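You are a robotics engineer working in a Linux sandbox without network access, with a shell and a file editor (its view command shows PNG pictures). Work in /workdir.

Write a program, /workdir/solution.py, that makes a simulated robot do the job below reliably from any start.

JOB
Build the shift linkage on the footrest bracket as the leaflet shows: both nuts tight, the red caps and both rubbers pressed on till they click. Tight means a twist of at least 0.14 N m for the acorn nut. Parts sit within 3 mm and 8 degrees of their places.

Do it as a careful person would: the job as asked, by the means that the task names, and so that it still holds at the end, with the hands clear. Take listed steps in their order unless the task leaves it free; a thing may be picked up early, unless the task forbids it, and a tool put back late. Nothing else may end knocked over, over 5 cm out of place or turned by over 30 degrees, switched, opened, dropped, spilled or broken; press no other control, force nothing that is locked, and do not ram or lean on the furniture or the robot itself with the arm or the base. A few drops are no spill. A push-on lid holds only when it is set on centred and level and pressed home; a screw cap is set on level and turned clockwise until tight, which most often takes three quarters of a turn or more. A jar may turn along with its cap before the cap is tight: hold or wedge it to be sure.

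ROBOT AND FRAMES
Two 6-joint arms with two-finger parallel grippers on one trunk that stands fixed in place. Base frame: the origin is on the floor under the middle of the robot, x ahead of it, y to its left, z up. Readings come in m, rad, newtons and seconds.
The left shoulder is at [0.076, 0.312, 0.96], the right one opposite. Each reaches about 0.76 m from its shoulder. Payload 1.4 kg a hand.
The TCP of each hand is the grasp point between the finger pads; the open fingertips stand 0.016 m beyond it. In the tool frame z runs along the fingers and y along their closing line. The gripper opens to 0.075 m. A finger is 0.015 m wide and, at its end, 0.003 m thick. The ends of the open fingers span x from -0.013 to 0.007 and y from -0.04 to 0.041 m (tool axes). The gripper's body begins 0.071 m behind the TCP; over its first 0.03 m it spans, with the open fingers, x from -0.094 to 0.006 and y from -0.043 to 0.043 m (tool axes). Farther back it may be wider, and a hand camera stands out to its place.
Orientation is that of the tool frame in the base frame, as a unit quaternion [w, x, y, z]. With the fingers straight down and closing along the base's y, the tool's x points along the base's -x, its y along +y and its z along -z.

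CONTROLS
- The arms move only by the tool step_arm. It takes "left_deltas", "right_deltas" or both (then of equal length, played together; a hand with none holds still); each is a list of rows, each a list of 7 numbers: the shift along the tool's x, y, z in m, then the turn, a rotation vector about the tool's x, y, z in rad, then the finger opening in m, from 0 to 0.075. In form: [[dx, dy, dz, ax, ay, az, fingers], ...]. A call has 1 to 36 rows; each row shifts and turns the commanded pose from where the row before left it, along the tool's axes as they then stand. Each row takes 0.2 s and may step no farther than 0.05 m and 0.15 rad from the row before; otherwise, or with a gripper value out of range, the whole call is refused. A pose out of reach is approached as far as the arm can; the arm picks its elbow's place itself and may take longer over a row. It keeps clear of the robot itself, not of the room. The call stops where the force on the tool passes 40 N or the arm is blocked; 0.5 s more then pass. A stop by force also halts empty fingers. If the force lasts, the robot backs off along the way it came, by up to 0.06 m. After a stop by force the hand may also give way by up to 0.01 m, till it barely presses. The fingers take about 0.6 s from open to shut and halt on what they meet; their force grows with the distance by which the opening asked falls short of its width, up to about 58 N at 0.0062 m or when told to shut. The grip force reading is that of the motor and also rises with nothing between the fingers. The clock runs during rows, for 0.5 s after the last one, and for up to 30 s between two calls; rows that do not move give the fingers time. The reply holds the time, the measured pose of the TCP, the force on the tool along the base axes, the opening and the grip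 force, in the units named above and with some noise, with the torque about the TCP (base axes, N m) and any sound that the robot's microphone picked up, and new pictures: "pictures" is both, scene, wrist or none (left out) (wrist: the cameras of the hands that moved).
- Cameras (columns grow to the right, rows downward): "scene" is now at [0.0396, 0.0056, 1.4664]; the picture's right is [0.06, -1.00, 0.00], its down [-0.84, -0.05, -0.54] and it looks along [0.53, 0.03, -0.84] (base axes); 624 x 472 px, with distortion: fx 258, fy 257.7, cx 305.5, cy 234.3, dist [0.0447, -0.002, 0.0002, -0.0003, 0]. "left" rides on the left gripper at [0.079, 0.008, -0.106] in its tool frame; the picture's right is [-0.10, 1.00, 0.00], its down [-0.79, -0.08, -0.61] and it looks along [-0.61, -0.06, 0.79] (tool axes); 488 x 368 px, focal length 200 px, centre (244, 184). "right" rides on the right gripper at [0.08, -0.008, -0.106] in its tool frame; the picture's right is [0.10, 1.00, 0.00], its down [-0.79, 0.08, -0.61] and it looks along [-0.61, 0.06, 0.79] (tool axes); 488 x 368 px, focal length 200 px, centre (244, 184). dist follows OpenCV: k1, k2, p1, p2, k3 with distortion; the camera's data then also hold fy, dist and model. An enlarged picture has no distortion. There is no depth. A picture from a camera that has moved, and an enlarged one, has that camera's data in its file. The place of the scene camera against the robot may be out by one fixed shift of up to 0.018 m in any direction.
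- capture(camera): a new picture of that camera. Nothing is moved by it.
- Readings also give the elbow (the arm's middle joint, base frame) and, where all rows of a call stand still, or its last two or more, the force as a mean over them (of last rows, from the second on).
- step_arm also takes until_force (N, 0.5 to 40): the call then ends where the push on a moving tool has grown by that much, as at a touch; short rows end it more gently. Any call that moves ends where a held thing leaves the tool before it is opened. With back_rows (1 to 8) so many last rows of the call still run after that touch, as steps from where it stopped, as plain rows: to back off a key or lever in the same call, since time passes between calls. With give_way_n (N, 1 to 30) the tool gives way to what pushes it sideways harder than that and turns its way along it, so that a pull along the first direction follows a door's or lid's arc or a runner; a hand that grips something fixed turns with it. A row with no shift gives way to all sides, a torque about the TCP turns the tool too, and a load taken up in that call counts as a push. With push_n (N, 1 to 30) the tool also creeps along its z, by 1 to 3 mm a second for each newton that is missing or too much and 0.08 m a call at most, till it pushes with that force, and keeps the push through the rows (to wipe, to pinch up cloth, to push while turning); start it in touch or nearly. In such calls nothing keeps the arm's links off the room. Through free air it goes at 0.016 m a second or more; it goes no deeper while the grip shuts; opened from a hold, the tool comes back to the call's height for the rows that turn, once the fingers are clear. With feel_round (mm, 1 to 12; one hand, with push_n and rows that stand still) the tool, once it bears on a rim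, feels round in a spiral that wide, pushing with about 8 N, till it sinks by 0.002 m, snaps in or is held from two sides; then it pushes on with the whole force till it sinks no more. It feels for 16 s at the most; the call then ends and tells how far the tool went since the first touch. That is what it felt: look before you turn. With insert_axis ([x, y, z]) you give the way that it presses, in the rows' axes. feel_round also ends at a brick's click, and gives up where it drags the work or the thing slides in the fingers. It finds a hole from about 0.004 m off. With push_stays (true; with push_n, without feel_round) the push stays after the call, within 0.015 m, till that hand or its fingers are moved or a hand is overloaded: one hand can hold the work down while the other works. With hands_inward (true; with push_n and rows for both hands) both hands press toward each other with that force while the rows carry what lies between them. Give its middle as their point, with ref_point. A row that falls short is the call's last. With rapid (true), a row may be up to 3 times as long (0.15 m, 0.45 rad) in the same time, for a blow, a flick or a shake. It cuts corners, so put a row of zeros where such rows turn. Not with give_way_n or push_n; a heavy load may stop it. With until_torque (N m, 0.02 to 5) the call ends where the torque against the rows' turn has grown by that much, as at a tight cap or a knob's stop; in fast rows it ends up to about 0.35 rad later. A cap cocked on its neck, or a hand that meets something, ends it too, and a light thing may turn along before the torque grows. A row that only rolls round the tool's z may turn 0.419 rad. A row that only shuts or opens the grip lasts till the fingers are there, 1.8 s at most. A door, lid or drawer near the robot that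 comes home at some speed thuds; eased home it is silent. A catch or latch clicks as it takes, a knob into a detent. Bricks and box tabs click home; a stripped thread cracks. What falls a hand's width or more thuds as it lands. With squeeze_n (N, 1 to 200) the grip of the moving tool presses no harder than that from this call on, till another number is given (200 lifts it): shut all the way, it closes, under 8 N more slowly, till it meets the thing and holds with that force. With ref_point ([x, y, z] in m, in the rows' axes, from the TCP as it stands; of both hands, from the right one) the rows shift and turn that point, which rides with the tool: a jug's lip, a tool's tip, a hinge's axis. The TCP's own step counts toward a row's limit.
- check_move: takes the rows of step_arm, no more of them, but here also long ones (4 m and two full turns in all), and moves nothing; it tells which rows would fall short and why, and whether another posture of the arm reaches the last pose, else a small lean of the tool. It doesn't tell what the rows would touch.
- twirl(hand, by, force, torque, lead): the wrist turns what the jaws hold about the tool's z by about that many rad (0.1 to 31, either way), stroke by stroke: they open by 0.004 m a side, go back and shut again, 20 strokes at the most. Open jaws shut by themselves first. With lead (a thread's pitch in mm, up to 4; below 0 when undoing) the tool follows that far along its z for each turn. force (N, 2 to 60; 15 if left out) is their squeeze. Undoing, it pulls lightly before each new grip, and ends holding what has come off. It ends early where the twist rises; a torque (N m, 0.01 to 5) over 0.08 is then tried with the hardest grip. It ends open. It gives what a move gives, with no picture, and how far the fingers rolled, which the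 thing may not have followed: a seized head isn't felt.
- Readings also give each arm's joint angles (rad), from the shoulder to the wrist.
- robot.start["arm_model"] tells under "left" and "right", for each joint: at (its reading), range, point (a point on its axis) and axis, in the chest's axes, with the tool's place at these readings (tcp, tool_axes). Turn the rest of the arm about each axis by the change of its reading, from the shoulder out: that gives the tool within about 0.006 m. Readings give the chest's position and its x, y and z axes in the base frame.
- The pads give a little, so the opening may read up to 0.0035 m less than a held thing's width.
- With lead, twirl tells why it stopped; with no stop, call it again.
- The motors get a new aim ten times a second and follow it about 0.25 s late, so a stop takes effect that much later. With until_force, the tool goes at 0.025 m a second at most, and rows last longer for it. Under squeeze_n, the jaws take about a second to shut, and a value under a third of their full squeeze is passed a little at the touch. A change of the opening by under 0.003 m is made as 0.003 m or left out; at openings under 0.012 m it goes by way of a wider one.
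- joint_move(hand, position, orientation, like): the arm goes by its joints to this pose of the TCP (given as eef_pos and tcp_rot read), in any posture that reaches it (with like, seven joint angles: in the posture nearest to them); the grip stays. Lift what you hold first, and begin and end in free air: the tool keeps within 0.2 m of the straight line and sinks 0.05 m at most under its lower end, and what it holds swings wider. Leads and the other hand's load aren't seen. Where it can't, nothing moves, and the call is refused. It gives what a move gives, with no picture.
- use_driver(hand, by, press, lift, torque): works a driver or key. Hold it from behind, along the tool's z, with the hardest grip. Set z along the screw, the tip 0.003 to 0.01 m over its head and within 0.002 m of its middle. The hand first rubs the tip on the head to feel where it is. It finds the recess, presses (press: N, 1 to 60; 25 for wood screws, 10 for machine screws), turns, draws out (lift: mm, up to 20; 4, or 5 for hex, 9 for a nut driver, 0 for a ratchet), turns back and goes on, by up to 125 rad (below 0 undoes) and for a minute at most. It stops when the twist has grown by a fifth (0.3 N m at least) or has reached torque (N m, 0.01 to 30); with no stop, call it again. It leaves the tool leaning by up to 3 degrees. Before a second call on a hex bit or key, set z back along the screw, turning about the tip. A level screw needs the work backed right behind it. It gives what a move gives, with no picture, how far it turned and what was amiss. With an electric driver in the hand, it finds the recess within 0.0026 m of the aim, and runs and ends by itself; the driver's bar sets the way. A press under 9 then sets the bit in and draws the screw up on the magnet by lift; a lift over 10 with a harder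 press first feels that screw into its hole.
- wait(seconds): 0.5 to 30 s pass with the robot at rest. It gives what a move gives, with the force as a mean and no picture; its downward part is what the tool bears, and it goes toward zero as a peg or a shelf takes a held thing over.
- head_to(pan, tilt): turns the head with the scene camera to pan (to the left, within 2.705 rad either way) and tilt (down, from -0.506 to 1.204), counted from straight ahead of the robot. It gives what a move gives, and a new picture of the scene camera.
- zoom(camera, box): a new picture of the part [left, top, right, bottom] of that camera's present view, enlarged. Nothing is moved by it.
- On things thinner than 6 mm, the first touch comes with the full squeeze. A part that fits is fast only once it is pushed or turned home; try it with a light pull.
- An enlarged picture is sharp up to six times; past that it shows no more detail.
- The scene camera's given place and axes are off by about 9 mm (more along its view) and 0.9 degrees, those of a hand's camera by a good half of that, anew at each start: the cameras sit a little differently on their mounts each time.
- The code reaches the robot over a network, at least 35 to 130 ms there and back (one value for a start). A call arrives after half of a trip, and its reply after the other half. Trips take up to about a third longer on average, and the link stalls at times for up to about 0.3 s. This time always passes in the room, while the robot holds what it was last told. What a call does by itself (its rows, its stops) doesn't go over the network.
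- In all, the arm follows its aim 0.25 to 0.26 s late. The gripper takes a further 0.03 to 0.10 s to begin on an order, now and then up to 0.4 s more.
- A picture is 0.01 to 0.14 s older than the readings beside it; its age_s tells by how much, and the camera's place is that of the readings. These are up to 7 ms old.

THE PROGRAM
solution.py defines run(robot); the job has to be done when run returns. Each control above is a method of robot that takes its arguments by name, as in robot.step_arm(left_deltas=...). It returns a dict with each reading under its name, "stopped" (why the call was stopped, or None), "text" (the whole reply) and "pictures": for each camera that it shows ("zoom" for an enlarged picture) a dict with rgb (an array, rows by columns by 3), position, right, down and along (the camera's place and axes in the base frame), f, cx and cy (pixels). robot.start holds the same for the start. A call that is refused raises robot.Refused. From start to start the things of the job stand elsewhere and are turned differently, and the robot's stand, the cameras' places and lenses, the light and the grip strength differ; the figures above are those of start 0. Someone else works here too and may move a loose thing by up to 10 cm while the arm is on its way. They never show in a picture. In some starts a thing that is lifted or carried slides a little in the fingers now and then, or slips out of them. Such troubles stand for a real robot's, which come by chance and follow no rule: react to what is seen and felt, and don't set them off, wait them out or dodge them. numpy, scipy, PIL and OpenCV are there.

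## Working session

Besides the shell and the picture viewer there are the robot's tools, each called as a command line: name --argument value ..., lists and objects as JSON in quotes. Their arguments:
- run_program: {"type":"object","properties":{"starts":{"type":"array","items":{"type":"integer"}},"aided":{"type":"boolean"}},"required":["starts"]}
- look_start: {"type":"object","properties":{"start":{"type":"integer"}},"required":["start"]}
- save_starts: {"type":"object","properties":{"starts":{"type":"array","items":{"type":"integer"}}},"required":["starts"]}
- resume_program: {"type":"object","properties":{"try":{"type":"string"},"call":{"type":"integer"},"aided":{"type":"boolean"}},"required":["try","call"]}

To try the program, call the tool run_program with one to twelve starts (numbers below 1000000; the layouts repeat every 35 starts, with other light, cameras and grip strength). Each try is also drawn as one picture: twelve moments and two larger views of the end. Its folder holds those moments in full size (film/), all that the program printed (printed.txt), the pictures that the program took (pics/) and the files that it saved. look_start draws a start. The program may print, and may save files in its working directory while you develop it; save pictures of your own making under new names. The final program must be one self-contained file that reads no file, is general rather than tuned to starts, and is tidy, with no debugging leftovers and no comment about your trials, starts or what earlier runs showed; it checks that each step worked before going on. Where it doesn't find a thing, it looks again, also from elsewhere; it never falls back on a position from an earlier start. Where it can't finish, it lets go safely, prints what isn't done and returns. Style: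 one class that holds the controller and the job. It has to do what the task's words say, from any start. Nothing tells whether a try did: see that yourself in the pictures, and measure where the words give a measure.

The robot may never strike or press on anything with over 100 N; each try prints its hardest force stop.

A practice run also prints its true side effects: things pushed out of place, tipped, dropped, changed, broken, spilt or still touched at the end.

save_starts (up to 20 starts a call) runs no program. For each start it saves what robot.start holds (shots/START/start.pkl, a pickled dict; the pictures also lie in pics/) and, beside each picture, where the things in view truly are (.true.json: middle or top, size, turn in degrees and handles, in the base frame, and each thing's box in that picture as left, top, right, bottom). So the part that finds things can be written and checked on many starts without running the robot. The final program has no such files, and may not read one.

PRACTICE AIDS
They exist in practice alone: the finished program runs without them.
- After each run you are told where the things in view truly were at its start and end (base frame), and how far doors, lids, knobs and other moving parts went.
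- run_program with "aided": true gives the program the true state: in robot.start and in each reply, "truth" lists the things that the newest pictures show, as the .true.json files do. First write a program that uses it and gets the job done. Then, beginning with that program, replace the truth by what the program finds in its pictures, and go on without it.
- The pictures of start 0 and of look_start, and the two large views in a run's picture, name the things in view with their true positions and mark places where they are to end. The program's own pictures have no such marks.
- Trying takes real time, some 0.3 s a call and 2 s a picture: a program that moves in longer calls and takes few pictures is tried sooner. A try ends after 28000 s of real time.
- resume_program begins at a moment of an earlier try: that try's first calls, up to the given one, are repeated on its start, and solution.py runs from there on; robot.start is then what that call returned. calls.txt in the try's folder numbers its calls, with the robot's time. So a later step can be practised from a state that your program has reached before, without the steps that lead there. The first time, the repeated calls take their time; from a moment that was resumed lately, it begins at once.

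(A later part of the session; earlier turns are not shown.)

View /workdir/tmp/a.png

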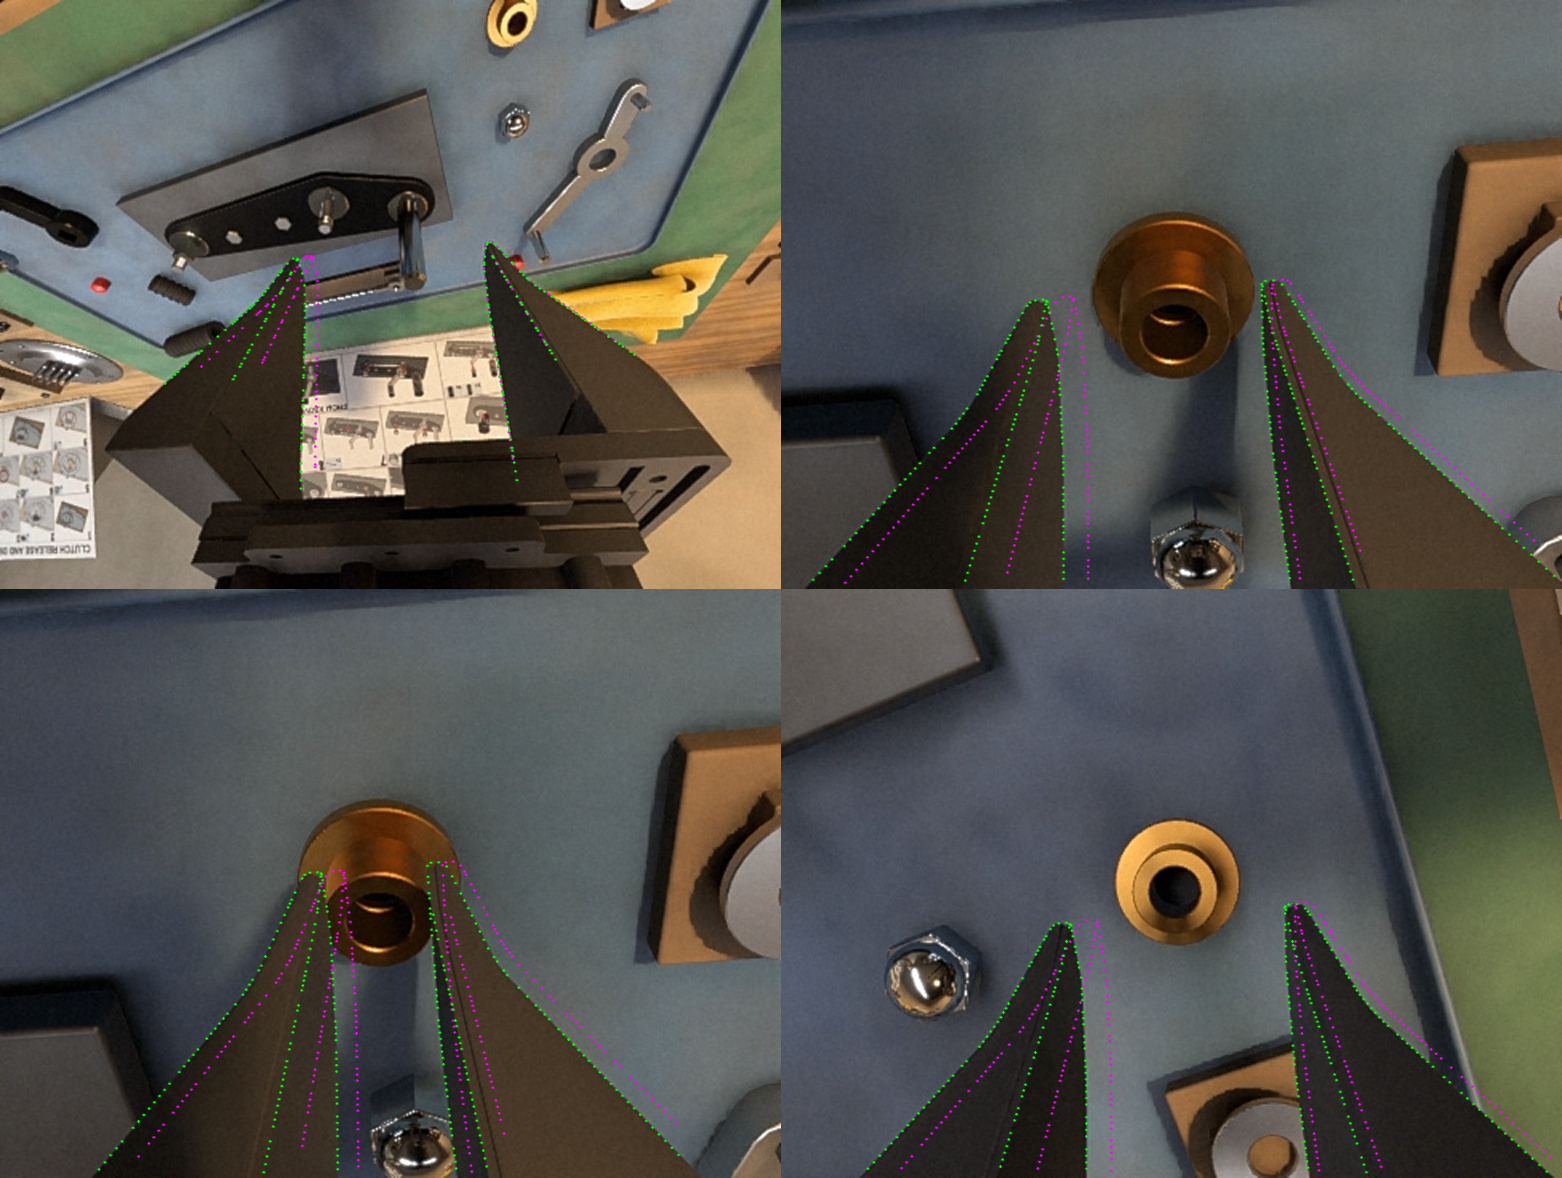

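```bash
cd /workdir; wc -l src/*; cat src/e_*
```

```text
   153 src/a_geom.py
   113 src/b_shape.py
   297 src/c_parts.py
   153 src/d_vision.py
   365 src/e_find.py
    86 src/f_arm.py
   258 src/g_plan.py
    47 src/h_steps.py
   805 src/i_ctrl.py
  2277 total
def sweep(view, shape, guesses, reach, screens=(), shrink=1, keep=4):
    """The best of several guesses (camera frame), each slid across the picture by up to reach pixels."""
    found = []
    for T in guesses:
        index, pixels, normals = outline(view, shape, T, screens, 3 + 2 * shrink)
        if len(index) > 10:
            shift, merit = best_shift(view, pixels, normals, reach, shrink)
            middle = apply(T, shape.points[index]).mean(0)
            shifted = middle + np.r_[shift, 0] * middle[2] / view.f
            found.append((merit / len(index) ** 0.5, pose(R=rot(np.cross(unit(middle), unit(shifted)))) @ T))
    return [T for _, T in sorted(found, key=lambda item: -item[0])[:keep]]


def likely_poses(T, doubt, count):
    draws = np.random.default_rng(0).normal(size=(count // 2, 6)) @ np.linalg.cholesky(doubt).T
    return nudged(T, np.vstack([np.zeros(6), draws, -draws]))


def find_carrier(views, carrier, doubt, mount, targets, screens, guesses, reach, shrink=1, reaches=(7, 5, 3, 2)):
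    """Like match, from a rough start: the first target, the station, is swept for in the first view."""
    def fit(start):
        T, _ = match(views[:1], carrier, doubt, mount, targets[:1], screens, reaches, start)
        return Record(score=targets[0].score, pose=T)

    swept = sweep(views[0], targets[0].shape, guesses, reach, moved(screens, inv(mount)), shrink)
    best = best_of([fit(inv(mount @ T)) for T in [inv(carrier @ mount), *swept]])
    best = best_of([best, fit(best.pose)])
    return match(views, carrier, doubt, mount, targets, screens, (5, 3, 2, 2), best.pose)


def find_tool(view, T, doubt, mount, targets, screens):
    """The tool's pose from one wide view; the more it is in doubt, the more guesses are tried."""
    blur = np.sqrt(np.trace(doubt[:3, :3]) + 150 ** 2 * np.trace(doubt[3:, 3:]))
    if blur < 2:
        return match([view], T, doubt, mount, targets, screens, (6, 4, 3))[0]
    guesses, reach = inv(likely_poses(T, 2 * doubt, int(min(6 * blur, 200))) @ mount), min(4 + 3 * blur, 50)
    reaches = [each for each in (20, 14, 10, 7, 5, 3, 2) if each <= max(7, reach / 2)]
    return find_carrier([view], T, 4 * doubt, mount, targets, screens, guesses, reach, 1 + (blur > 15), reaches)[0]


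def refit(views, carrier, mount, lost, targets, screens, doubt):
    """Looks for one of the targets afresh, from many guesses; the carrier's pose is taken as known."""
    screens = screens + [(t.shape, t.pose if t.riding else inv(carrier) @ t.pose, 0.15)
                         for t in targets if t is not lost]
    tries = [target(lost.shape, lost.pose, doubt, lost.riding) for _ in range(21)]
    for attempt, guess in zip(tries, likely_poses(lost.pose, doubt, 20)):
        attempt.pose = guess
        match(views, carrier, spread(0, 0), mount, [attempt], screens, (6, 4, 2))
    best = max(tries, key=lambda t: t.score * t.count / (t.count + 40) * (1.1 if t is tries[0] else 1))
    lost.pose = lost.prior = best.pose


def slide_doubt(part):
    """How a held part may have moved in the fingers; one that is held by its hub may also have spun."""
    spin = 0.08 * np.r_[0, 0, 0, part.pose[:3, 2]] * (KINDS[part.kind].symmetry == 1)
    return SLIDE_DOUBT + np.outer(spin, spin)


def hinge_doubt(part):
    """How the held rod may have tipped between the pads when an eye bears on something."""
    tip = 0.08 * np.r_[np.cross(EY, part.pose[:3, 3] - 10 * EZ), EY]
    return spread((0.1, 0.01, 0.1), (0.001, 0.001, 0.0001)) + np.outer(tip, tip)


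def along_sight(part, fitted, eye, down):
    """A held part's fitted pose, slid along the line of sight toward where it was gripped.

    Its size in a picture tells its distance poorly, and if it has slid in the fingers, then downward.
    """
    middle = part.shape.points.mean(0)
    spot = apply(fitted, middle)
    ray = spot - eye
    by_grip = ray @ np.linalg.inv(0.5 ** 2 * np.eye(3) + 2 ** 2 * np.outer(down, down))
    by_size = part.shape.points.var(0).sum() / 0.12 ** 2
    return pose(ray * (by_grip @ (apply(part.grip, middle) - spot)) / (by_grip @ ray + by_size)) @ fitted


def between_pads(rod):
    """The held rod's pose, swung about the eye by the camera till its shiny shaft runs midway between the pads."""
    eye, axis = mouth(rod, EYE), rod.pose[:3, 1]
    return pose(eye) @ turn(EZ, eye[1] / eye[0] - axis[1] / axis[0]) @ pose(-eye) @ rod.pose


def find_mount(view, opening, nominal):
    """A hand camera's pose on its tool, from its view of the fingers at a known opening."""
    fingers = target(make_shape(finger_solids(1, opening) + finger_solids(-1, opening)), EYE)
    guesses = [inv(nominal @ pose([0, 0, depth])) for depth in (-8, -4, 0, 4, 8)]
    return find_carrier([view], nominal, spread(4, 0.006), EYE, [fingers], (), guesses, 0.11 * view.f)[0]


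def plan_view(views, camera, area, scale=1.0):
    """The pictures of one camera joined into one that looks straight down on an area."""
    eye = camera[:3, 3]
    flat = pose(eye, np.diag([1.0, -1, -1]))
    size = (np.array([area[1] - area[0], area[3] - area[2]]) * scale).astype(int)
    view = Record(f=scale * eye[2], centre=np.array([eye[0] - area[0], area[3] - eye[1]]) * scale, size=size,
                  pose=flat, maps={}, tones=np.zeros((size[1], size[0], 3), np.float32))
    grid = np.dstack([*np.meshgrid(np.arange(size[0]), np.arange(size[1])), np.zeros(size[::-1])])
    rays = (grid - np.r_[view.centre, -view.f]) @ (inv(camera) @ flat)[:3, :3].T
    for source in views:
        pixels = project(source, rays).astype(np.float32)
        inside = in_frame(source, pixels) | (source is views[0])
        view.tones[inside] = cv2.remap(source.tones, pixels, None, cv2.INTER_LINEAR,
                                       borderMode=cv2.BORDER_REPLICATE)[inside]
    return view


def silhouette(view, shape, T):
    mask = np.zeros(view.size[::-1], np.uint8)
    for s in shape.solids:
        cv2.fillConvexPoly(mask, cv2.convexHull(project(view, apply(T, s.corners)).round().astype(np.int32)), 1)
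    return mask


def disc(radius):
    return cv2.getStructuringElement(cv2.MORPH_ELLIPSE, (2 * radius + 1,) * 2)


def grown(image, radius):
    return cv2.dilate(image, disc(radius))


def rest_doubt(part, camera):
    """The doubt about a loose part. On the level, a grazing view leaves its height freer; a fallen one
    that is not yet rated may lie anyhow, and is known least along the line of sight.
    """
    sight = unit(camera[:3, 3] - middle_of(part))
    if part.way.fallen and not part.merit:
        return spread(1.5, 0.1) + np.pad(np.outer(sight, sight) * 5 ** 2, (0, 3))
    tilt = 0.015 if part.way.fallen else 0.001
    return spread((4, 4, 0.3 / max(sight[2], 0.2)), (tilt, tilt, 0.1 if part.way.turned else 0.001))


def middle_of(part):
    return apply(part.pose, part.shape.points.mean(0))


def sweep_part(view, camera, part, screens, reach, yaws=(-0.2, -0.1, 0, 0.1, 0.2)):
    """Poses of a loose part, moved and turned about the upright to where the view shows it best."""
    middle, eye, found = middle_of(part), camera[:3, 3], []
    guesses = pose(middle) @ turn(EZ, np.array(yaws if part.way.turned else [0])) @ pose(-middle) @ part.pose
    pixels = reach * view.f / np.linalg.norm(middle - eye)
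    for T in sweep(view, part.shape, inv(camera) @ guesses, pixels, screens, keep=2 + len(yaws) // 10):
        motion = camera @ T @ inv(part.pose)
        ray = apply(motion, middle) - eye
        weighted = np.linalg.solve(rest_doubt(part, camera)[:3, :3], ray)
        spot = eye + ray * (weighted @ (middle - eye)) / (weighted @ ray)
        found.append(pose(spot) @ turn(EZ, heading(motion) * part.way.turned) @ pose(-middle) @ part.pose)
    return found


def fits_of(part, guesses, views, camera, screens=(), reaches=(6, 4, 3, 2)):
    tries = [target(part.shape, guess, rest_doubt(part, camera)) for guess in guesses]
    for attempt in tries:
        match(views, camera, spread(0, 0), EYE, [attempt], screens, reaches)
    return tries


def best_of(fits):
    return max(fits, key=lambda fit: fit.score)


def follow_part(view, camera, part, screens):
    """A loose part's fit in a hand's view; of fits that look alike, the one nearest to where it was surveyed."""
    def merit(fit):
        step = gap(part.surveyed, fit.pose)
        return fit.score - 0.012 * np.linalg.norm(step[:3]) - 0.4 * np.linalg.norm(step[3:])

    guesses = [part.surveyed, *sweep_part(view, camera, part, screens, 5 if part.score else 18)]
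    return max(fits_of(part, guesses, [view], camera, screens, (4, 3, 2)), key=merit)


def log_colours(plan):
    """The plan view's log colours, counted from the grey of the bracket's plate."""
    logs = np.log(np.maximum(plan.tones ** 2 / 256 - 5, 1))
    spots = project(plan, apply(inv(plan.pose), np.linspace([-45, -120, 13], [-45, 120, 13], 60))).astype(int)
    return logs - np.median(logs[spots[:, 1], spots[:, 0]], axis=0)


def ramp(values, zero, one):
    return np.clip((values - zero) / (one - zero), 0, 1).astype(np.float32)


def tint_maps(plan):
    """How much each spot looks like a cap, the bushing, a nut, or anything but the blue tray and green mat."""
    red, green, blue = cv2.split(log_colours(plan))
    glitter = cv2.GaussianBlur(abs(green - cv2.GaussianBlur(green, (0, 0), 2.5)), (0, 0), 1.5)
    strange = ramp(np.maximum(green, blue) - red, 0.2, 0.06)
    return {"cap": ramp(red - green, 0.4, 0.7), "bushing": ramp(green - blue, 0.25, 0.55),
            "nut": ramp(glitter, 0.03, 0.15) * grown(cv2.blur(strange, (3, 3)), 5), "any": strange}


def bulky(mask):
    """Those regions of a mask that are wider than any part."""
    return cv2.morphologyEx(mask.astype(np.uint8), cv2.MORPH_OPEN, disc(28))


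def clutter_map(scene):
    """Heights of what stands round the tray: the leaflet leans back, and other things are low."""
    x, y = np.meshgrid(*(np.arange(size) + corner for size, corner in zip(MAP_SIZE, MAP_CORNER)))
    ground = np.dstack([x, y, np.full(x.shape, MAT_LEVEL)])
    pixels = project(scene.plan, apply(inv(scene.plan.pose), ground)).astype(np.float32)
    strange, yellow = (cv2.remap(cv2.blur(scene.tints[name], (5, 5)), pixels, None, cv2.INTER_NEAREST,
                                 borderMode=cv2.BORDER_REPLICATE) > 0.4 for name in ("any", "bushing"))
    strange &= x > TRAY[1]
    depth = np.maximum.accumulate(bulky(strange & ~yellow) | (x > 200) & (abs(y) > 500), axis=1).cumsum(1)
    heights = np.where(depth > 0, np.minimum(10 + 1.8 * depth, 270), MAT_LEVEL)
    return np.maximum(heights, np.where(bulky(strange) | (abs(y) > 432) & (x > -170), 50, MAT_LEVEL)).astype(np.int16)


def stencil(plan, shape, T):
    """Weights that take the mean inside a shape less the mean round it, and their corner in the plan view."""
    mask = silhouette(plan, shape, inv(plan.pose) @ T)
    x, y, width, height = cv2.boundingRect(mask)
    mask = np.pad(mask[y:y + height, x:x + width], 6)
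    ring = grown(mask, 6) - grown(mask, 1)
    return (mask / max(mask.sum(), 1) - ring / max(ring.sum(), 1)).astype(np.float32), np.array([x, y]) - 6


def best_fit(plan, tint, shape, T, reach):
    """The greatest contrast of a shape in a tint map when it is shifted by up to reach, and its pose there."""
    weights, corner = stencil(plan, shape, T)
    size = np.array(weights.shape[::-1]) + 2 * reach
    patch = cv2.warpAffine(tint, np.c_[np.eye(2), reach - corner], tuple(map(int, size)), flags=cv2.INTER_NEAREST)
    _, contrast, _, best = cv2.minMaxLoc(cv2.matchTemplate(patch, weights, cv2.TM_CCORR))
    scale = (plan.pose[2, 3] - apply(T, shape.points.mean(0))[2]) / plan.f
    return contrast, pose([*(np.array(best) - reach) * [scale, -scale], 0]) @ T


def candidates(plan, tint, kind, ways, count):
    """Parts at the likeliest few places on the tray and the mat."""
    shape, found = KINDS[kind].shape, []
    for way in ways:
        radius = np.linalg.norm(apply(way.pose, shape.points)[:, :2], axis=1).max()
        span = np.pi if way.lying else 2 * np.pi / (1 if way.fallen else KINDS[kind].symmetry)
        for x, y, yaw in product((-65, 155), (-330, -110, 110, 330), np.arange(0, span, min(6 / radius, 0.35))):
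            found.append((*best_fit(plan, tint, shape, pose([x, y, -1]) @ turn(EZ, yaw) @ way.pose, 112), way))
    parts = []
    for contrast, T, way in sorted(found, key=lambda item: -item[0]):
        spot = apply(T, shape.points.mean(0))
        near = sum(np.linalg.norm(middle_of(part) - spot) < 25 for part in parts)
        if len(parts) < count and near < count / 3 and contrast > 0.2:
            T = raised(T, ground_level(*spot[:2]) + 1)
            parts.append(make_part(kind, best_fit(plan, tint, shape, T, 8)[1], way))
    return parts


def end_for_end(part):
    """The pose of a part that is turned round about the upright through its middle."""
    middle = apply(part.pose, (part.shape.points.min(0) + part.shape.points.max(0)) / 2)
    return pose(middle) @ turn(EZ, np.pi) @ pose(-middle) @ part.pose


def end_tones(view, T, radii):
    """Tones on rings round the origin of a part at T; None if that end of it is not seen."""
    pixels = project(view, apply(T, [np.c_[circle(radius), np.zeros(32)] for radius in radii])).astype(np.float32)
    if unit(inv(T)[:3, 3])[2] > -0.28 or not in_frame(view, pixels).all():
        return None
    return cv2.remap(view.tones, pixels, None, cv2.INTER_LINEAR).mean(2)


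def hollowness(view, part, T):
    """Above zero if the end at the origin of a two-ended part at T is shaded like a hole, below if it is even."""
    if part.kind == "cap":
        tones = end_tones(view, T, [1, 2, 4.8, 5.8])
        return 0 if tones is None else np.clip(2.5 * (0.94 - tones[:2].mean() / tones[2:].mean()), -0.3, 0.3)
    bore = np.linalg.norm(part.shape.points[:, :2], axis=1).min()
    tones = end_tones(view, T, bore * np.array([0.3, 0.5, 0.7, 0.85]))
    return 0 if tones is None else np.clip((tones.std() - 5.7) / 15, -0.15, 0.15)


def right_way_round(part, view, camera, screens=()):
    """Fits a lying part both ways round and keeps the likelier; earlier views count through its trust."""
    fits = [best_of(fits_of(part, T @ pose(np.outer([-4, -2, 0, 2, 4], EZ)), [view], camera, screens))
            for T in (part.pose, end_for_end(part))]
    kept, turned = (fit.score + hollowness(view, part, inv(camera) @ fit.pose) for fit in fits)
    trust = part.trust / 2 + kept - turned
    best = fits[0] if trust >= 0 else fits[1]
    part.pose, part.trust = best.pose, abs(trust)
    return best


def overview(views, camera):
    """What one camera shows of the bench: a wide view first, then close ones."""
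    plan = plan_view(views, camera, PLAN_AREA)
    return Record(close=views[1:], camera=camera, plan=plan, tints=tint_maps(plan))


def nearest_view(scene, part):
    spot = apply(inv(scene.camera), middle_of(part))
    return min(scene.close, key=lambda view: np.linalg.norm(project(view, spot) - view.size / 2))


def rate(part, scene, tint, ground=None):
    """Fits a loose part to the close views, and to the ground if that is given; its merit counts edges and tint."""
    view = nearest_view(scene, part)
    if ground is not None:
        part.pose = grounded(part, ground, scene.camera)
    if not part.way.lying or part.way.fallen and not part.merit:
        options = {"yaws": np.r_[-0.1, 0.1, np.arange(0, 6.2, 0.17)]} if part.way.fallen else {}
        guesses = [part.pose, *sweep_part(view, scene.camera, part, (), 9, **options)]
        best = best_of(fits_of(part, guesses, scene.close, scene.camera))
        part.pose = best.pose
    if part.way.lying:
        best = right_way_round(part, view, scene.camera)
    if ground is not None:
        part.pose = grounded(part, ground, scene.camera)
    part.merit = best.score + best_fit(scene.plan, tint, part.shape, part.pose, 2)[0]
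    if part.way.fallen:
        askew = np.ptp(part.shape.points, axis=0).max() * min(np.arccos(part.pose[2, 2]), 1)
        strayed = abs(np.arccos(part.pose[2, 2]) - np.arccos(part.way.pose[2, 2])) > 0.45
        part.merit -= 1 if strayed or askew < 7 else 0.05
    if part.kind == "cap" and (ground is not None or part.way.fallen):
        T = inv(scene.camera) @ part.pose
        part.merit += hollowness(view, part, T) - hollowness(view, part, T @ pose(13 * EZ) @ turn(EX, np.pi)) / 2


def find_heading(scene, part, angles, built):
    """Finds how far a part has swung on its stud, starting from some turns about it."""
    def swung(T):
        return part.pose @ turn(EZ, heading(inv(part.pose) @ T))

    back = inv(scene.camera)
    screens = moved([(FIXTURES, EYE, 0.15)] + [(p.shape, p.pose, 0.15) for p in built if p is not part], back)
    swept = sweep(nearest_view(scene, part), part.shape, back @ part.pose @ turn(EZ, angles), 2, screens, keep=6)
    fits = [target(part.shape, swung(scene.camera @ T), HEADING_DOUBT) for T in swept]
    for fit in fits:
        match(scene.close, scene.camera, spread(0, 0), EYE, [fit], screens, (4, 3, 2))
    if fits and best_of(fits).score > 0.4:
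        part.pose = swung(best_of(fits).pose)


def terrain(parts):
    """Heights of the fixtures and of some parts, a little narrowed."""
    things = [(FIXTURES, EYE)] + [(part.shape, part.pose) for part in parts]
    return cv2.erode(height_maps(things, np.full(MAP_SIZE[::-1], MAT_LEVEL, np.int16))[0], np.ones((9, 9)))[None]


def grounded(part, ground, camera):
    """A part's pose, slid along the line of sight to the lowest place at which it is clear of the ground."""
    poses = pose(np.outer(np.arange(-30, 90, 0.5), unit(camera[:3, 3] - middle_of(part)))) @ part.pose
    return poses[np.argmax(overhead(ground, apply(poses, part.shape.points[::2]), 0).min(1) > -0.2)]


def novelty(scene, first):
    """How much each spot has changed since the first scene, other than by a part being taken from there."""
    difference = np.log(scene.plan.tones / first.plan.tones)
    shading = cv2.medianBlur(np.clip(128 + 200 * difference, 0, 255).astype(np.uint8), 61)
    difference -= (shading.astype(np.float32) - 128) / 200
    bared = grown(first.tints["any"], 2) * (1 - scene.tints["any"]) * (1 - cover(scene, FIXTURES, EYE))
    return ramp(np.linalg.norm(cv2.blur(difference, (3, 3)), axis=2), 0.08, 0.4) * (1 - bared)


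def cover(scene, shape, T):
    return grown(silhouette(scene.plan, shape, inv(scene.plan.pose) @ T), 3)


def free_tint(scene, kind, parts, new):
    """The tint map for a kind of part, without the known parts, the leaflet and the fixtures, but with what is new."""
    taken = grown(bulky(scene.tints["any"] > 0.5), 3) | cover(scene, FIXTURES, EYE)
    taken[:28] = taken[-28:] = 1
    tint = np.where(taken, new, 1) * scene.tints.get(kind, np.maximum(scene.tints["any"], new))
    for part in parts:
        tint *= 1 - cover(scene, part.shape, part.pose)
    return tint.astype(np.float32)
```

```bash
cd /workdir; cat src/g_*
```

```text
# ---------------------------------------------------------------- planning

MAP_CORNER, MAP_SIZE = np.array([-260, -600]), np.array([720, 1200])
MARGINS = np.array([2, 4, 7, 12, 18])
SIGHT_LINE = np.linspace(LENS, [0, 0, 12], 15)[4:12]


def height_maps(things, clutter):
    """Heights of everything on the bench, widened by each of the margins."""
    heights = clutter.copy()
    tray = np.round(rectangle(297, 657, (25, 0), 18) - MAP_CORNER).astype(np.int32)
    cv2.fillConvexPoly(heights, tray, 0)
    cv2.polylines(heights, [tray], True, 8, 3)
    tops = [apply(T, s.corners) for shape, T in things for s in shape.solids]
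    for corners in tops:
        layer = np.full_like(heights, MAT_LEVEL)
        hull = cv2.convexHull(np.round(corners[:, :2] - MAP_CORNER).astype(np.int32))
        np.maximum(heights, cv2.fillConvexPoly(layer, hull, int(round(corners[:, 2].max()))), out=heights)
    maps = [heights]
    for growth in np.diff(MARGINS, prepend=0):
        maps.append(grown(maps[-1], int(growth)))
    return np.array(maps[1:])


def overhead(maps, points, margins):
    """How high the points are above the maps with the given margin indices."""
    cells = np.clip(np.round(points[..., :2] - MAP_CORNER).astype(int), 0, MAP_SIZE - 1)
    return points[..., 2] - maps[margins, cells[..., 1], cells[..., 0]]


def posture_cost(arm, q):
    room, elbow = joint_room(arm.chain, q), np.nan_to_num(q[..., 2])
    cost = np.maximum(0, 1 - room / 0.35) ** 2 + 6 * np.maximum(0, 1 - elbow / 1.15) ** 2
    return np.where((room > 0.07) & (elbow > 0.42), cost, np.inf)


def crowding(arm, points):
    """The cost of bringing the hand's points near the robot's trunk and shoulder."""
    x, y, _ = np.moveaxis(apply(inv(arm.base), points), -1, 0)
    distance = np.hypot(x - 30, np.maximum(y * arm.side - 300, 0)).min(-1)
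    return (np.maximum(0, 190 - distance) / 15) ** 2


def stance_cost(arm, maps, T, opening, rise, shut=None):
    """The cost of working with the tool at T after coming straight down by rise; inf where it cannot.

    With shut, the fingertips also have to be free to close to that width.
    """
    skyward = np.maximum(0, T[..., 2, :3] @ GAZE - 0.13)
    cost = np.where((abs(T[..., 2, 1]) < 0.7) & (T[..., 2, 2] < 0.05), 18 * skyward ** 2, np.inf)
    for height in (0, rise):
        good = np.isfinite(cost)
        if good.any():
            cost[good] += posture_cost(arm, joints_for(arm, raised(T[good], height))) / 2
    good = np.flatnonzero(np.isfinite(cost))
    for batch in np.array_split(good, len(good) // 500 + 1):
        tools = T.reshape(-1, 4, 4)[batch]
        placed = apply(tools, hand_points(np.broadcast_to(opening, cost.shape).flat[batch]))
        close = [(overhead(maps, placed, HAND_MARGINS + k) < (3.5 + 2 * k) * HAND_MARGINS).sum(1) for k in range(3)]
        if shut is not None:
            tips = hand_points(np.broadcast_to(shut, cost.shape).flat[batch])[:, HAND_MARGINS == 0]
            close[0] += (overhead(maps, apply(tools, tips), 0) < 0).sum(1)
        blind = (overhead(maps, apply(tools, SIGHT_LINE), 1) < 3).any(1)
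        cost.flat[batch] += np.where(close[0], np.inf, 0.1 * np.sqrt(close[1:]).sum(0) + blind + crowding(arm, placed))
    return cost


def best_turns(arm, maps, places, symmetry, grips, widths, gaps, rise, stroke=0):
    """For each place of a part and each grip: the least cost, with its tool pose and opening.

    With a stroke, the hand also has to be free to turn clockwise by that angle.
    """
    costs, tools, size = [], [], 10000 // (symmetry * len(grips)) + 1
    shut = widths[:, None] if len(gaps) > 1 else None
    for first in range(0, len(places), size):
        T = places[first:first + size, None, None] @ turns(symmetry) @ grips[:, None]
        cost = np.array([stance_cost(arm, maps, T, widths[:, None] + extra, rise, shut) + 0.8 * k
                         for k, extra in enumerate(gaps)])
        if stroke:
            passed = [np.roll(cost, k, -1) for k in range(round(stroke * symmetry / 2 / np.pi) + 1)]
            leaning = np.where(T[..., 2, 2] < -0.85, 7 * (1 + T[..., 2, 2]), np.inf)
            cost = (np.mean(passed, 0) + np.max(passed, 0)) / 2 + leaning
        best = cost.min(0).argmin(-1)[..., None]
        costs.append(np.take_along_axis(cost, best[None], -1)[..., 0])
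        tools.append(np.take_along_axis(T, best[..., None, None], 2)[:, :, 0])
    cost = np.concatenate(costs, 1)
    return Record(cost=cost.min(0), opening=widths + np.array(gaps)[cost.argmin(0)], tool=np.concatenate(tools))


def transfers(arms, maps, kind, way, starts, goals, goal_symmetry, rise, stroke=0):
    """The cheapest way to carry a part from each start to each goal in one grip."""
    plans = {}
    for arm in arms:
        pick = best_turns(arm, maps, starts, kind.symmetry, way.grips, way.widths, (15, 8), 45)
        usable = np.flatnonzero(np.isfinite(pick.cost).any(0))
        if len(usable):
            grips, widths = way.grips[usable], way.widths[usable]
            place = best_turns(arm, maps, goals, goal_symmetry, grips, widths, (8,), rise, stroke)
            cost = (pick.cost + way.costs)[:, None, usable] + place.cost
            for (i, j), k in np.ndenumerate(cost.argmin(-1)):
                if cost[i, j, k] < (plans[i, j].cost if (i, j) in plans else np.inf):
                    first, last = pick.tool[i, usable[k]], place.tool[j, k]
                    plans[i, j] = Record(cost=cost[i, j, k], arm=arm, width=widths[k],
                                         opening=pick.opening[i, usable[k]], pick=first, place=last,
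                                         goal=last @ inv(first) @ starts[i])
    return plans


def free_places(maps, kind, T, count):
    """Poses on the tray at which a part can be set down for a new grip, at so many turns of heading."""
    spots = [[x, y, 0] for x, y in product((-85, -20, 50), (-270, -200, -80, 0, 80, 190, 260))]
    places = (pose(spots)[:, None] @ turns(count) @ T).reshape(-1, 4, 4)
    points = apply(places, kind.shape.points[::8]) * [1, 1, 0]
    return places[(overhead(maps, points, 2) >= 0).all(1)]


def plans_to_seat(arms, maps, part, step, seat):
    """Transfers to the seat, or else to a place from where a new grip gets there."""
    kind, start, goal = KINDS[part.kind], part.pose[None], raised(seat, step.short)[None]
    needs = step.turns, step.rise, STROKE if part.kind == "nut" else 0
    plans = [Record(**vars(plan), way=None, total=plan.cost)
             for plan in transfers(arms, maps, kind, part.way, start, goal, *needs).values()]
    for way in () if plans and plans[0].cost < 3 else kind.ways:
        places = free_places(maps, kind, way.pose, 18 if way.turned else 1)
        onward = transfers(arms, maps, kind, way, places, goal, *needs)
        if onward:
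            places, costs = places[[i for i, _ in onward]], [plan.cost for plan in onward.values()]
            for (_, j), plan in transfers(arms, maps, kind, part.way, start, places, kind.symmetry, 30).items():
                plans.append(Record(**vars(plan), way=way, total=plan.cost + costs[j] + 1.5))
    return plans


def plans_to_right(arms, maps, part):
    """Transfers that leave a fallen part on the tray as nearly upright as one grip can."""
    kind, tilt, goals, costs = KINDS[part.kind], np.arccos(part.way.pose[2, 2]), [], []
    for left, lift in product(np.linspace(0, tilt, int(tilt / 0.25) + 2), (0, 4)):
        T = turn(EY, left - tilt) @ part.way.pose @ pose(-kind.shape.points.mean(0))
        places = free_places(maps, kind, raised(on_ground(kind.shape, T), lift), 12)
        distances = np.linalg.norm(places[:, :2, 3] - part.pose[:2, 3], axis=1)
        for k in np.argsort(distances)[:48]:
            goals.append(places[k])
            costs.append(4 * left + 14 * max(left - 0.55, 0) + 0.3 * lift + distances[k] / 300)
    plans = transfers(arms, maps, kind, part.way, part.pose[None], np.array(goals), 1, 30) if goals else {}
    return [Record(**vars(plan), way=kind.ways[0], total=plan.cost + costs[j]) for (_, j), plan in plans.items()]


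def plan_aside(arms, maps, part, crowded):
    """A transfer that takes a part out of the way of a crowded one, or None."""
    kind = KINDS[part.kind]
    places = free_places(maps, kind, part.way.pose, 18 if part.way.turned else 1)
    places = places[np.linalg.norm(places[:, :2, 3] - middle_of(crowded)[:2], axis=1) > 190]
    plans = transfers(arms, maps, kind, part.way, part.pose[None], places, kind.symmetry, 30) if len(places) else {}
    return min((Record(**vars(plan), way=part.way) for plan in plans.values()), default=None,
               key=lambda plan: plan.cost + np.linalg.norm(plan.goal[:2, 3] - part.pose[:2, 3]) / 300)


def plan_step(arms, maps, part, step, seat):
    plans = plans_to_right(arms, maps, part) if part.way.fallen else plans_to_seat(arms, maps, part, step, seat)
    return min(plans, key=lambda plan: plan.total, default=None)


def shun(way, grip):
    """Makes a grip that has failed, and those like it, a later choice."""
    tips = apply(way.pose @ way.grips, 16 * EZ)[:, 2] - apply(way.pose @ grip, 16 * EZ)[2]
    way.costs = way.costs + (np.linalg.norm(gap(way.grips, grip)[:, 3:], axis=1) < 0.2) + 0.7 * (abs(tips) < 1.3)


def drawn_back(T, distance):
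    """A tool pose moved upward at right angles to the fingers' closing line."""
    return pose(distance * unit(EZ - T[2, 1] * T[:3, 1])) @ T


def aligned(T, goal, free):
    """The goal for a part at T; a free part keeps its own turn about its axis."""
    if not free:
        return goal
    normal = np.cross(T[:3, 2], goal[:3, 2])
    return pose(goal[:3, 3], rot(unit(normal) * np.arctan2(np.linalg.norm(normal), T[:3, 2] @ goal[:3, 2])) @ T[:3, :3])


def rod_pose(eye, other):
    """The rod with its first eye at a point and its second toward another point."""
    along = unit(eye - other)
    across = unit(np.cross(along, EZ))
    return pose(eye - 70 * along, np.transpose([across, along, np.cross(across, along)]))


def plan_press(arms, maps, top, rise):
    """An arm, and its tool's pose with the shut fingertips on a point."""
    yaws, leans = np.meshgrid(np.arange(ROUND) * 2 * np.pi / ROUND, np.arange(0, 41, 10) * DEG)
    tips = np.multiply.outer(np.where(leans > 0, 5, 0.5), EX) + 16 * EZ
    T = (pose(top) @ downward(yaws, leans) @ pose(-tips)).reshape(-1, 4, 4)
    costs = np.array([stance_cost(arm, maps, T, 0, rise) + 4 * (1 + T[:, 2, 2]) for arm in arms])
    if not np.isfinite(costs.min()):
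        raise RuntimeError("no hand can get on top of the part")
    hand, best = np.unravel_index(costs.argmin(), costs.shape)
    return arms[hand], T[best]


def line(A, B, spacing=20):
    step = gap(A, B)
    count = int(max(np.linalg.norm(step[:3]) / spacing, np.linalg.norm(step[3:]) / 0.1)) + 2
    return nudged(A, np.outer(np.linspace(0, 1, count), step))


def path_toward(arm, goal, spacing):
    """Joint readings along the straight line to a pose, as far as the joints' ranges allow."""
    path = joints_for(arm, line(true_pose(arm), goal, spacing))
    room = joint_room(arm.chain, path)
    return path[:np.cumprod(room > np.clip(room[0] - 0.005, -0.5, 0)).sum()]


def joint_line(arm, a, b):
    fine = forward(arm.chain, np.linspace(a, b, 21))[0]
    steps = gap(fine[:-1], fine[1:])
    count = max(np.linalg.norm(steps[:, :3], axis=1).max() / 25, np.linalg.norm(steps[:, 3:], axis=1).max() / 0.11)
    return np.linspace(a, b, int(20 * count) + 2)


def refined(arm, path):
    """The path with stops put in wherever a step would be too long for a row."""
    return np.vstack([path[:1], *(joint_line(arm, a, b)[1:] for a, b in zip(path, path[1:]))])


def route(arm, maps, goal):
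    """Joint readings from here to a pose: straight up as far as needed, across, and straight down.

    Where the arm cannot rise far enough, the way across may begin or end close over things.
    """
    points = hand_points(arm.opening)
    if arm.held:
        points = np.vstack([points, apply(arm.held.pose, arm.held.shape.points[::12])])

    def clearances(path):
        tools = true_pose(arm, np.vstack([np.linspace(a, b, 3) for a, b in zip(path, path[1:])]))
        heights = overhead(maps, apply(tools, points), 3).min(1)
        needed = [heights[end] + 0.6 * np.linalg.norm(tools[:, :3, 3] - tools[end, :3, 3], axis=1) for end in (0, -1)]
        return heights.min() - 14, (heights - np.minimum(np.min(needed, 0), 14)).min()

    def climbs(T):
        paths = [joints_for(arm, line(T, raised(T, height))) for height in (0, 25, 50, 80, 120, 160)]
        return [path for path in paths if joint_room(arm.chain, path).min() > 0.02 and path[:, 2].min() > 0.25]

    pairs = sorted(product(climbs(true_pose(arm)) or [arm.q[None]], climbs(goal)), key=lambda pair: sum(map(len, pair)))
    close_ones = []
    for lift, (up, down) in product((0, 0.25, 0.5), pairs):
        shoulder = np.eye(6)[1] * -lift
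        stops = np.array([up[-1], up[-1] + shoulder, down[-1] + shoulder, down[-1]] if lift else [up[-1], down[-1]])
        if np.isfinite(stops).all():
            across = refined(arm, stops)
            path, (spare, eased) = np.vstack([up[:-1], across, down[-2::-1]]), clearances(across)
            if spare > 0:
                return path
            if eased > -12:
                close_ones.append((spare + 5 * eased, path))
    if not close_ones:
        raise RuntimeError(f"the {arm.hand} arm finds no free way")
    return max(close_ones, key=lambda item: item[0])[1]
```

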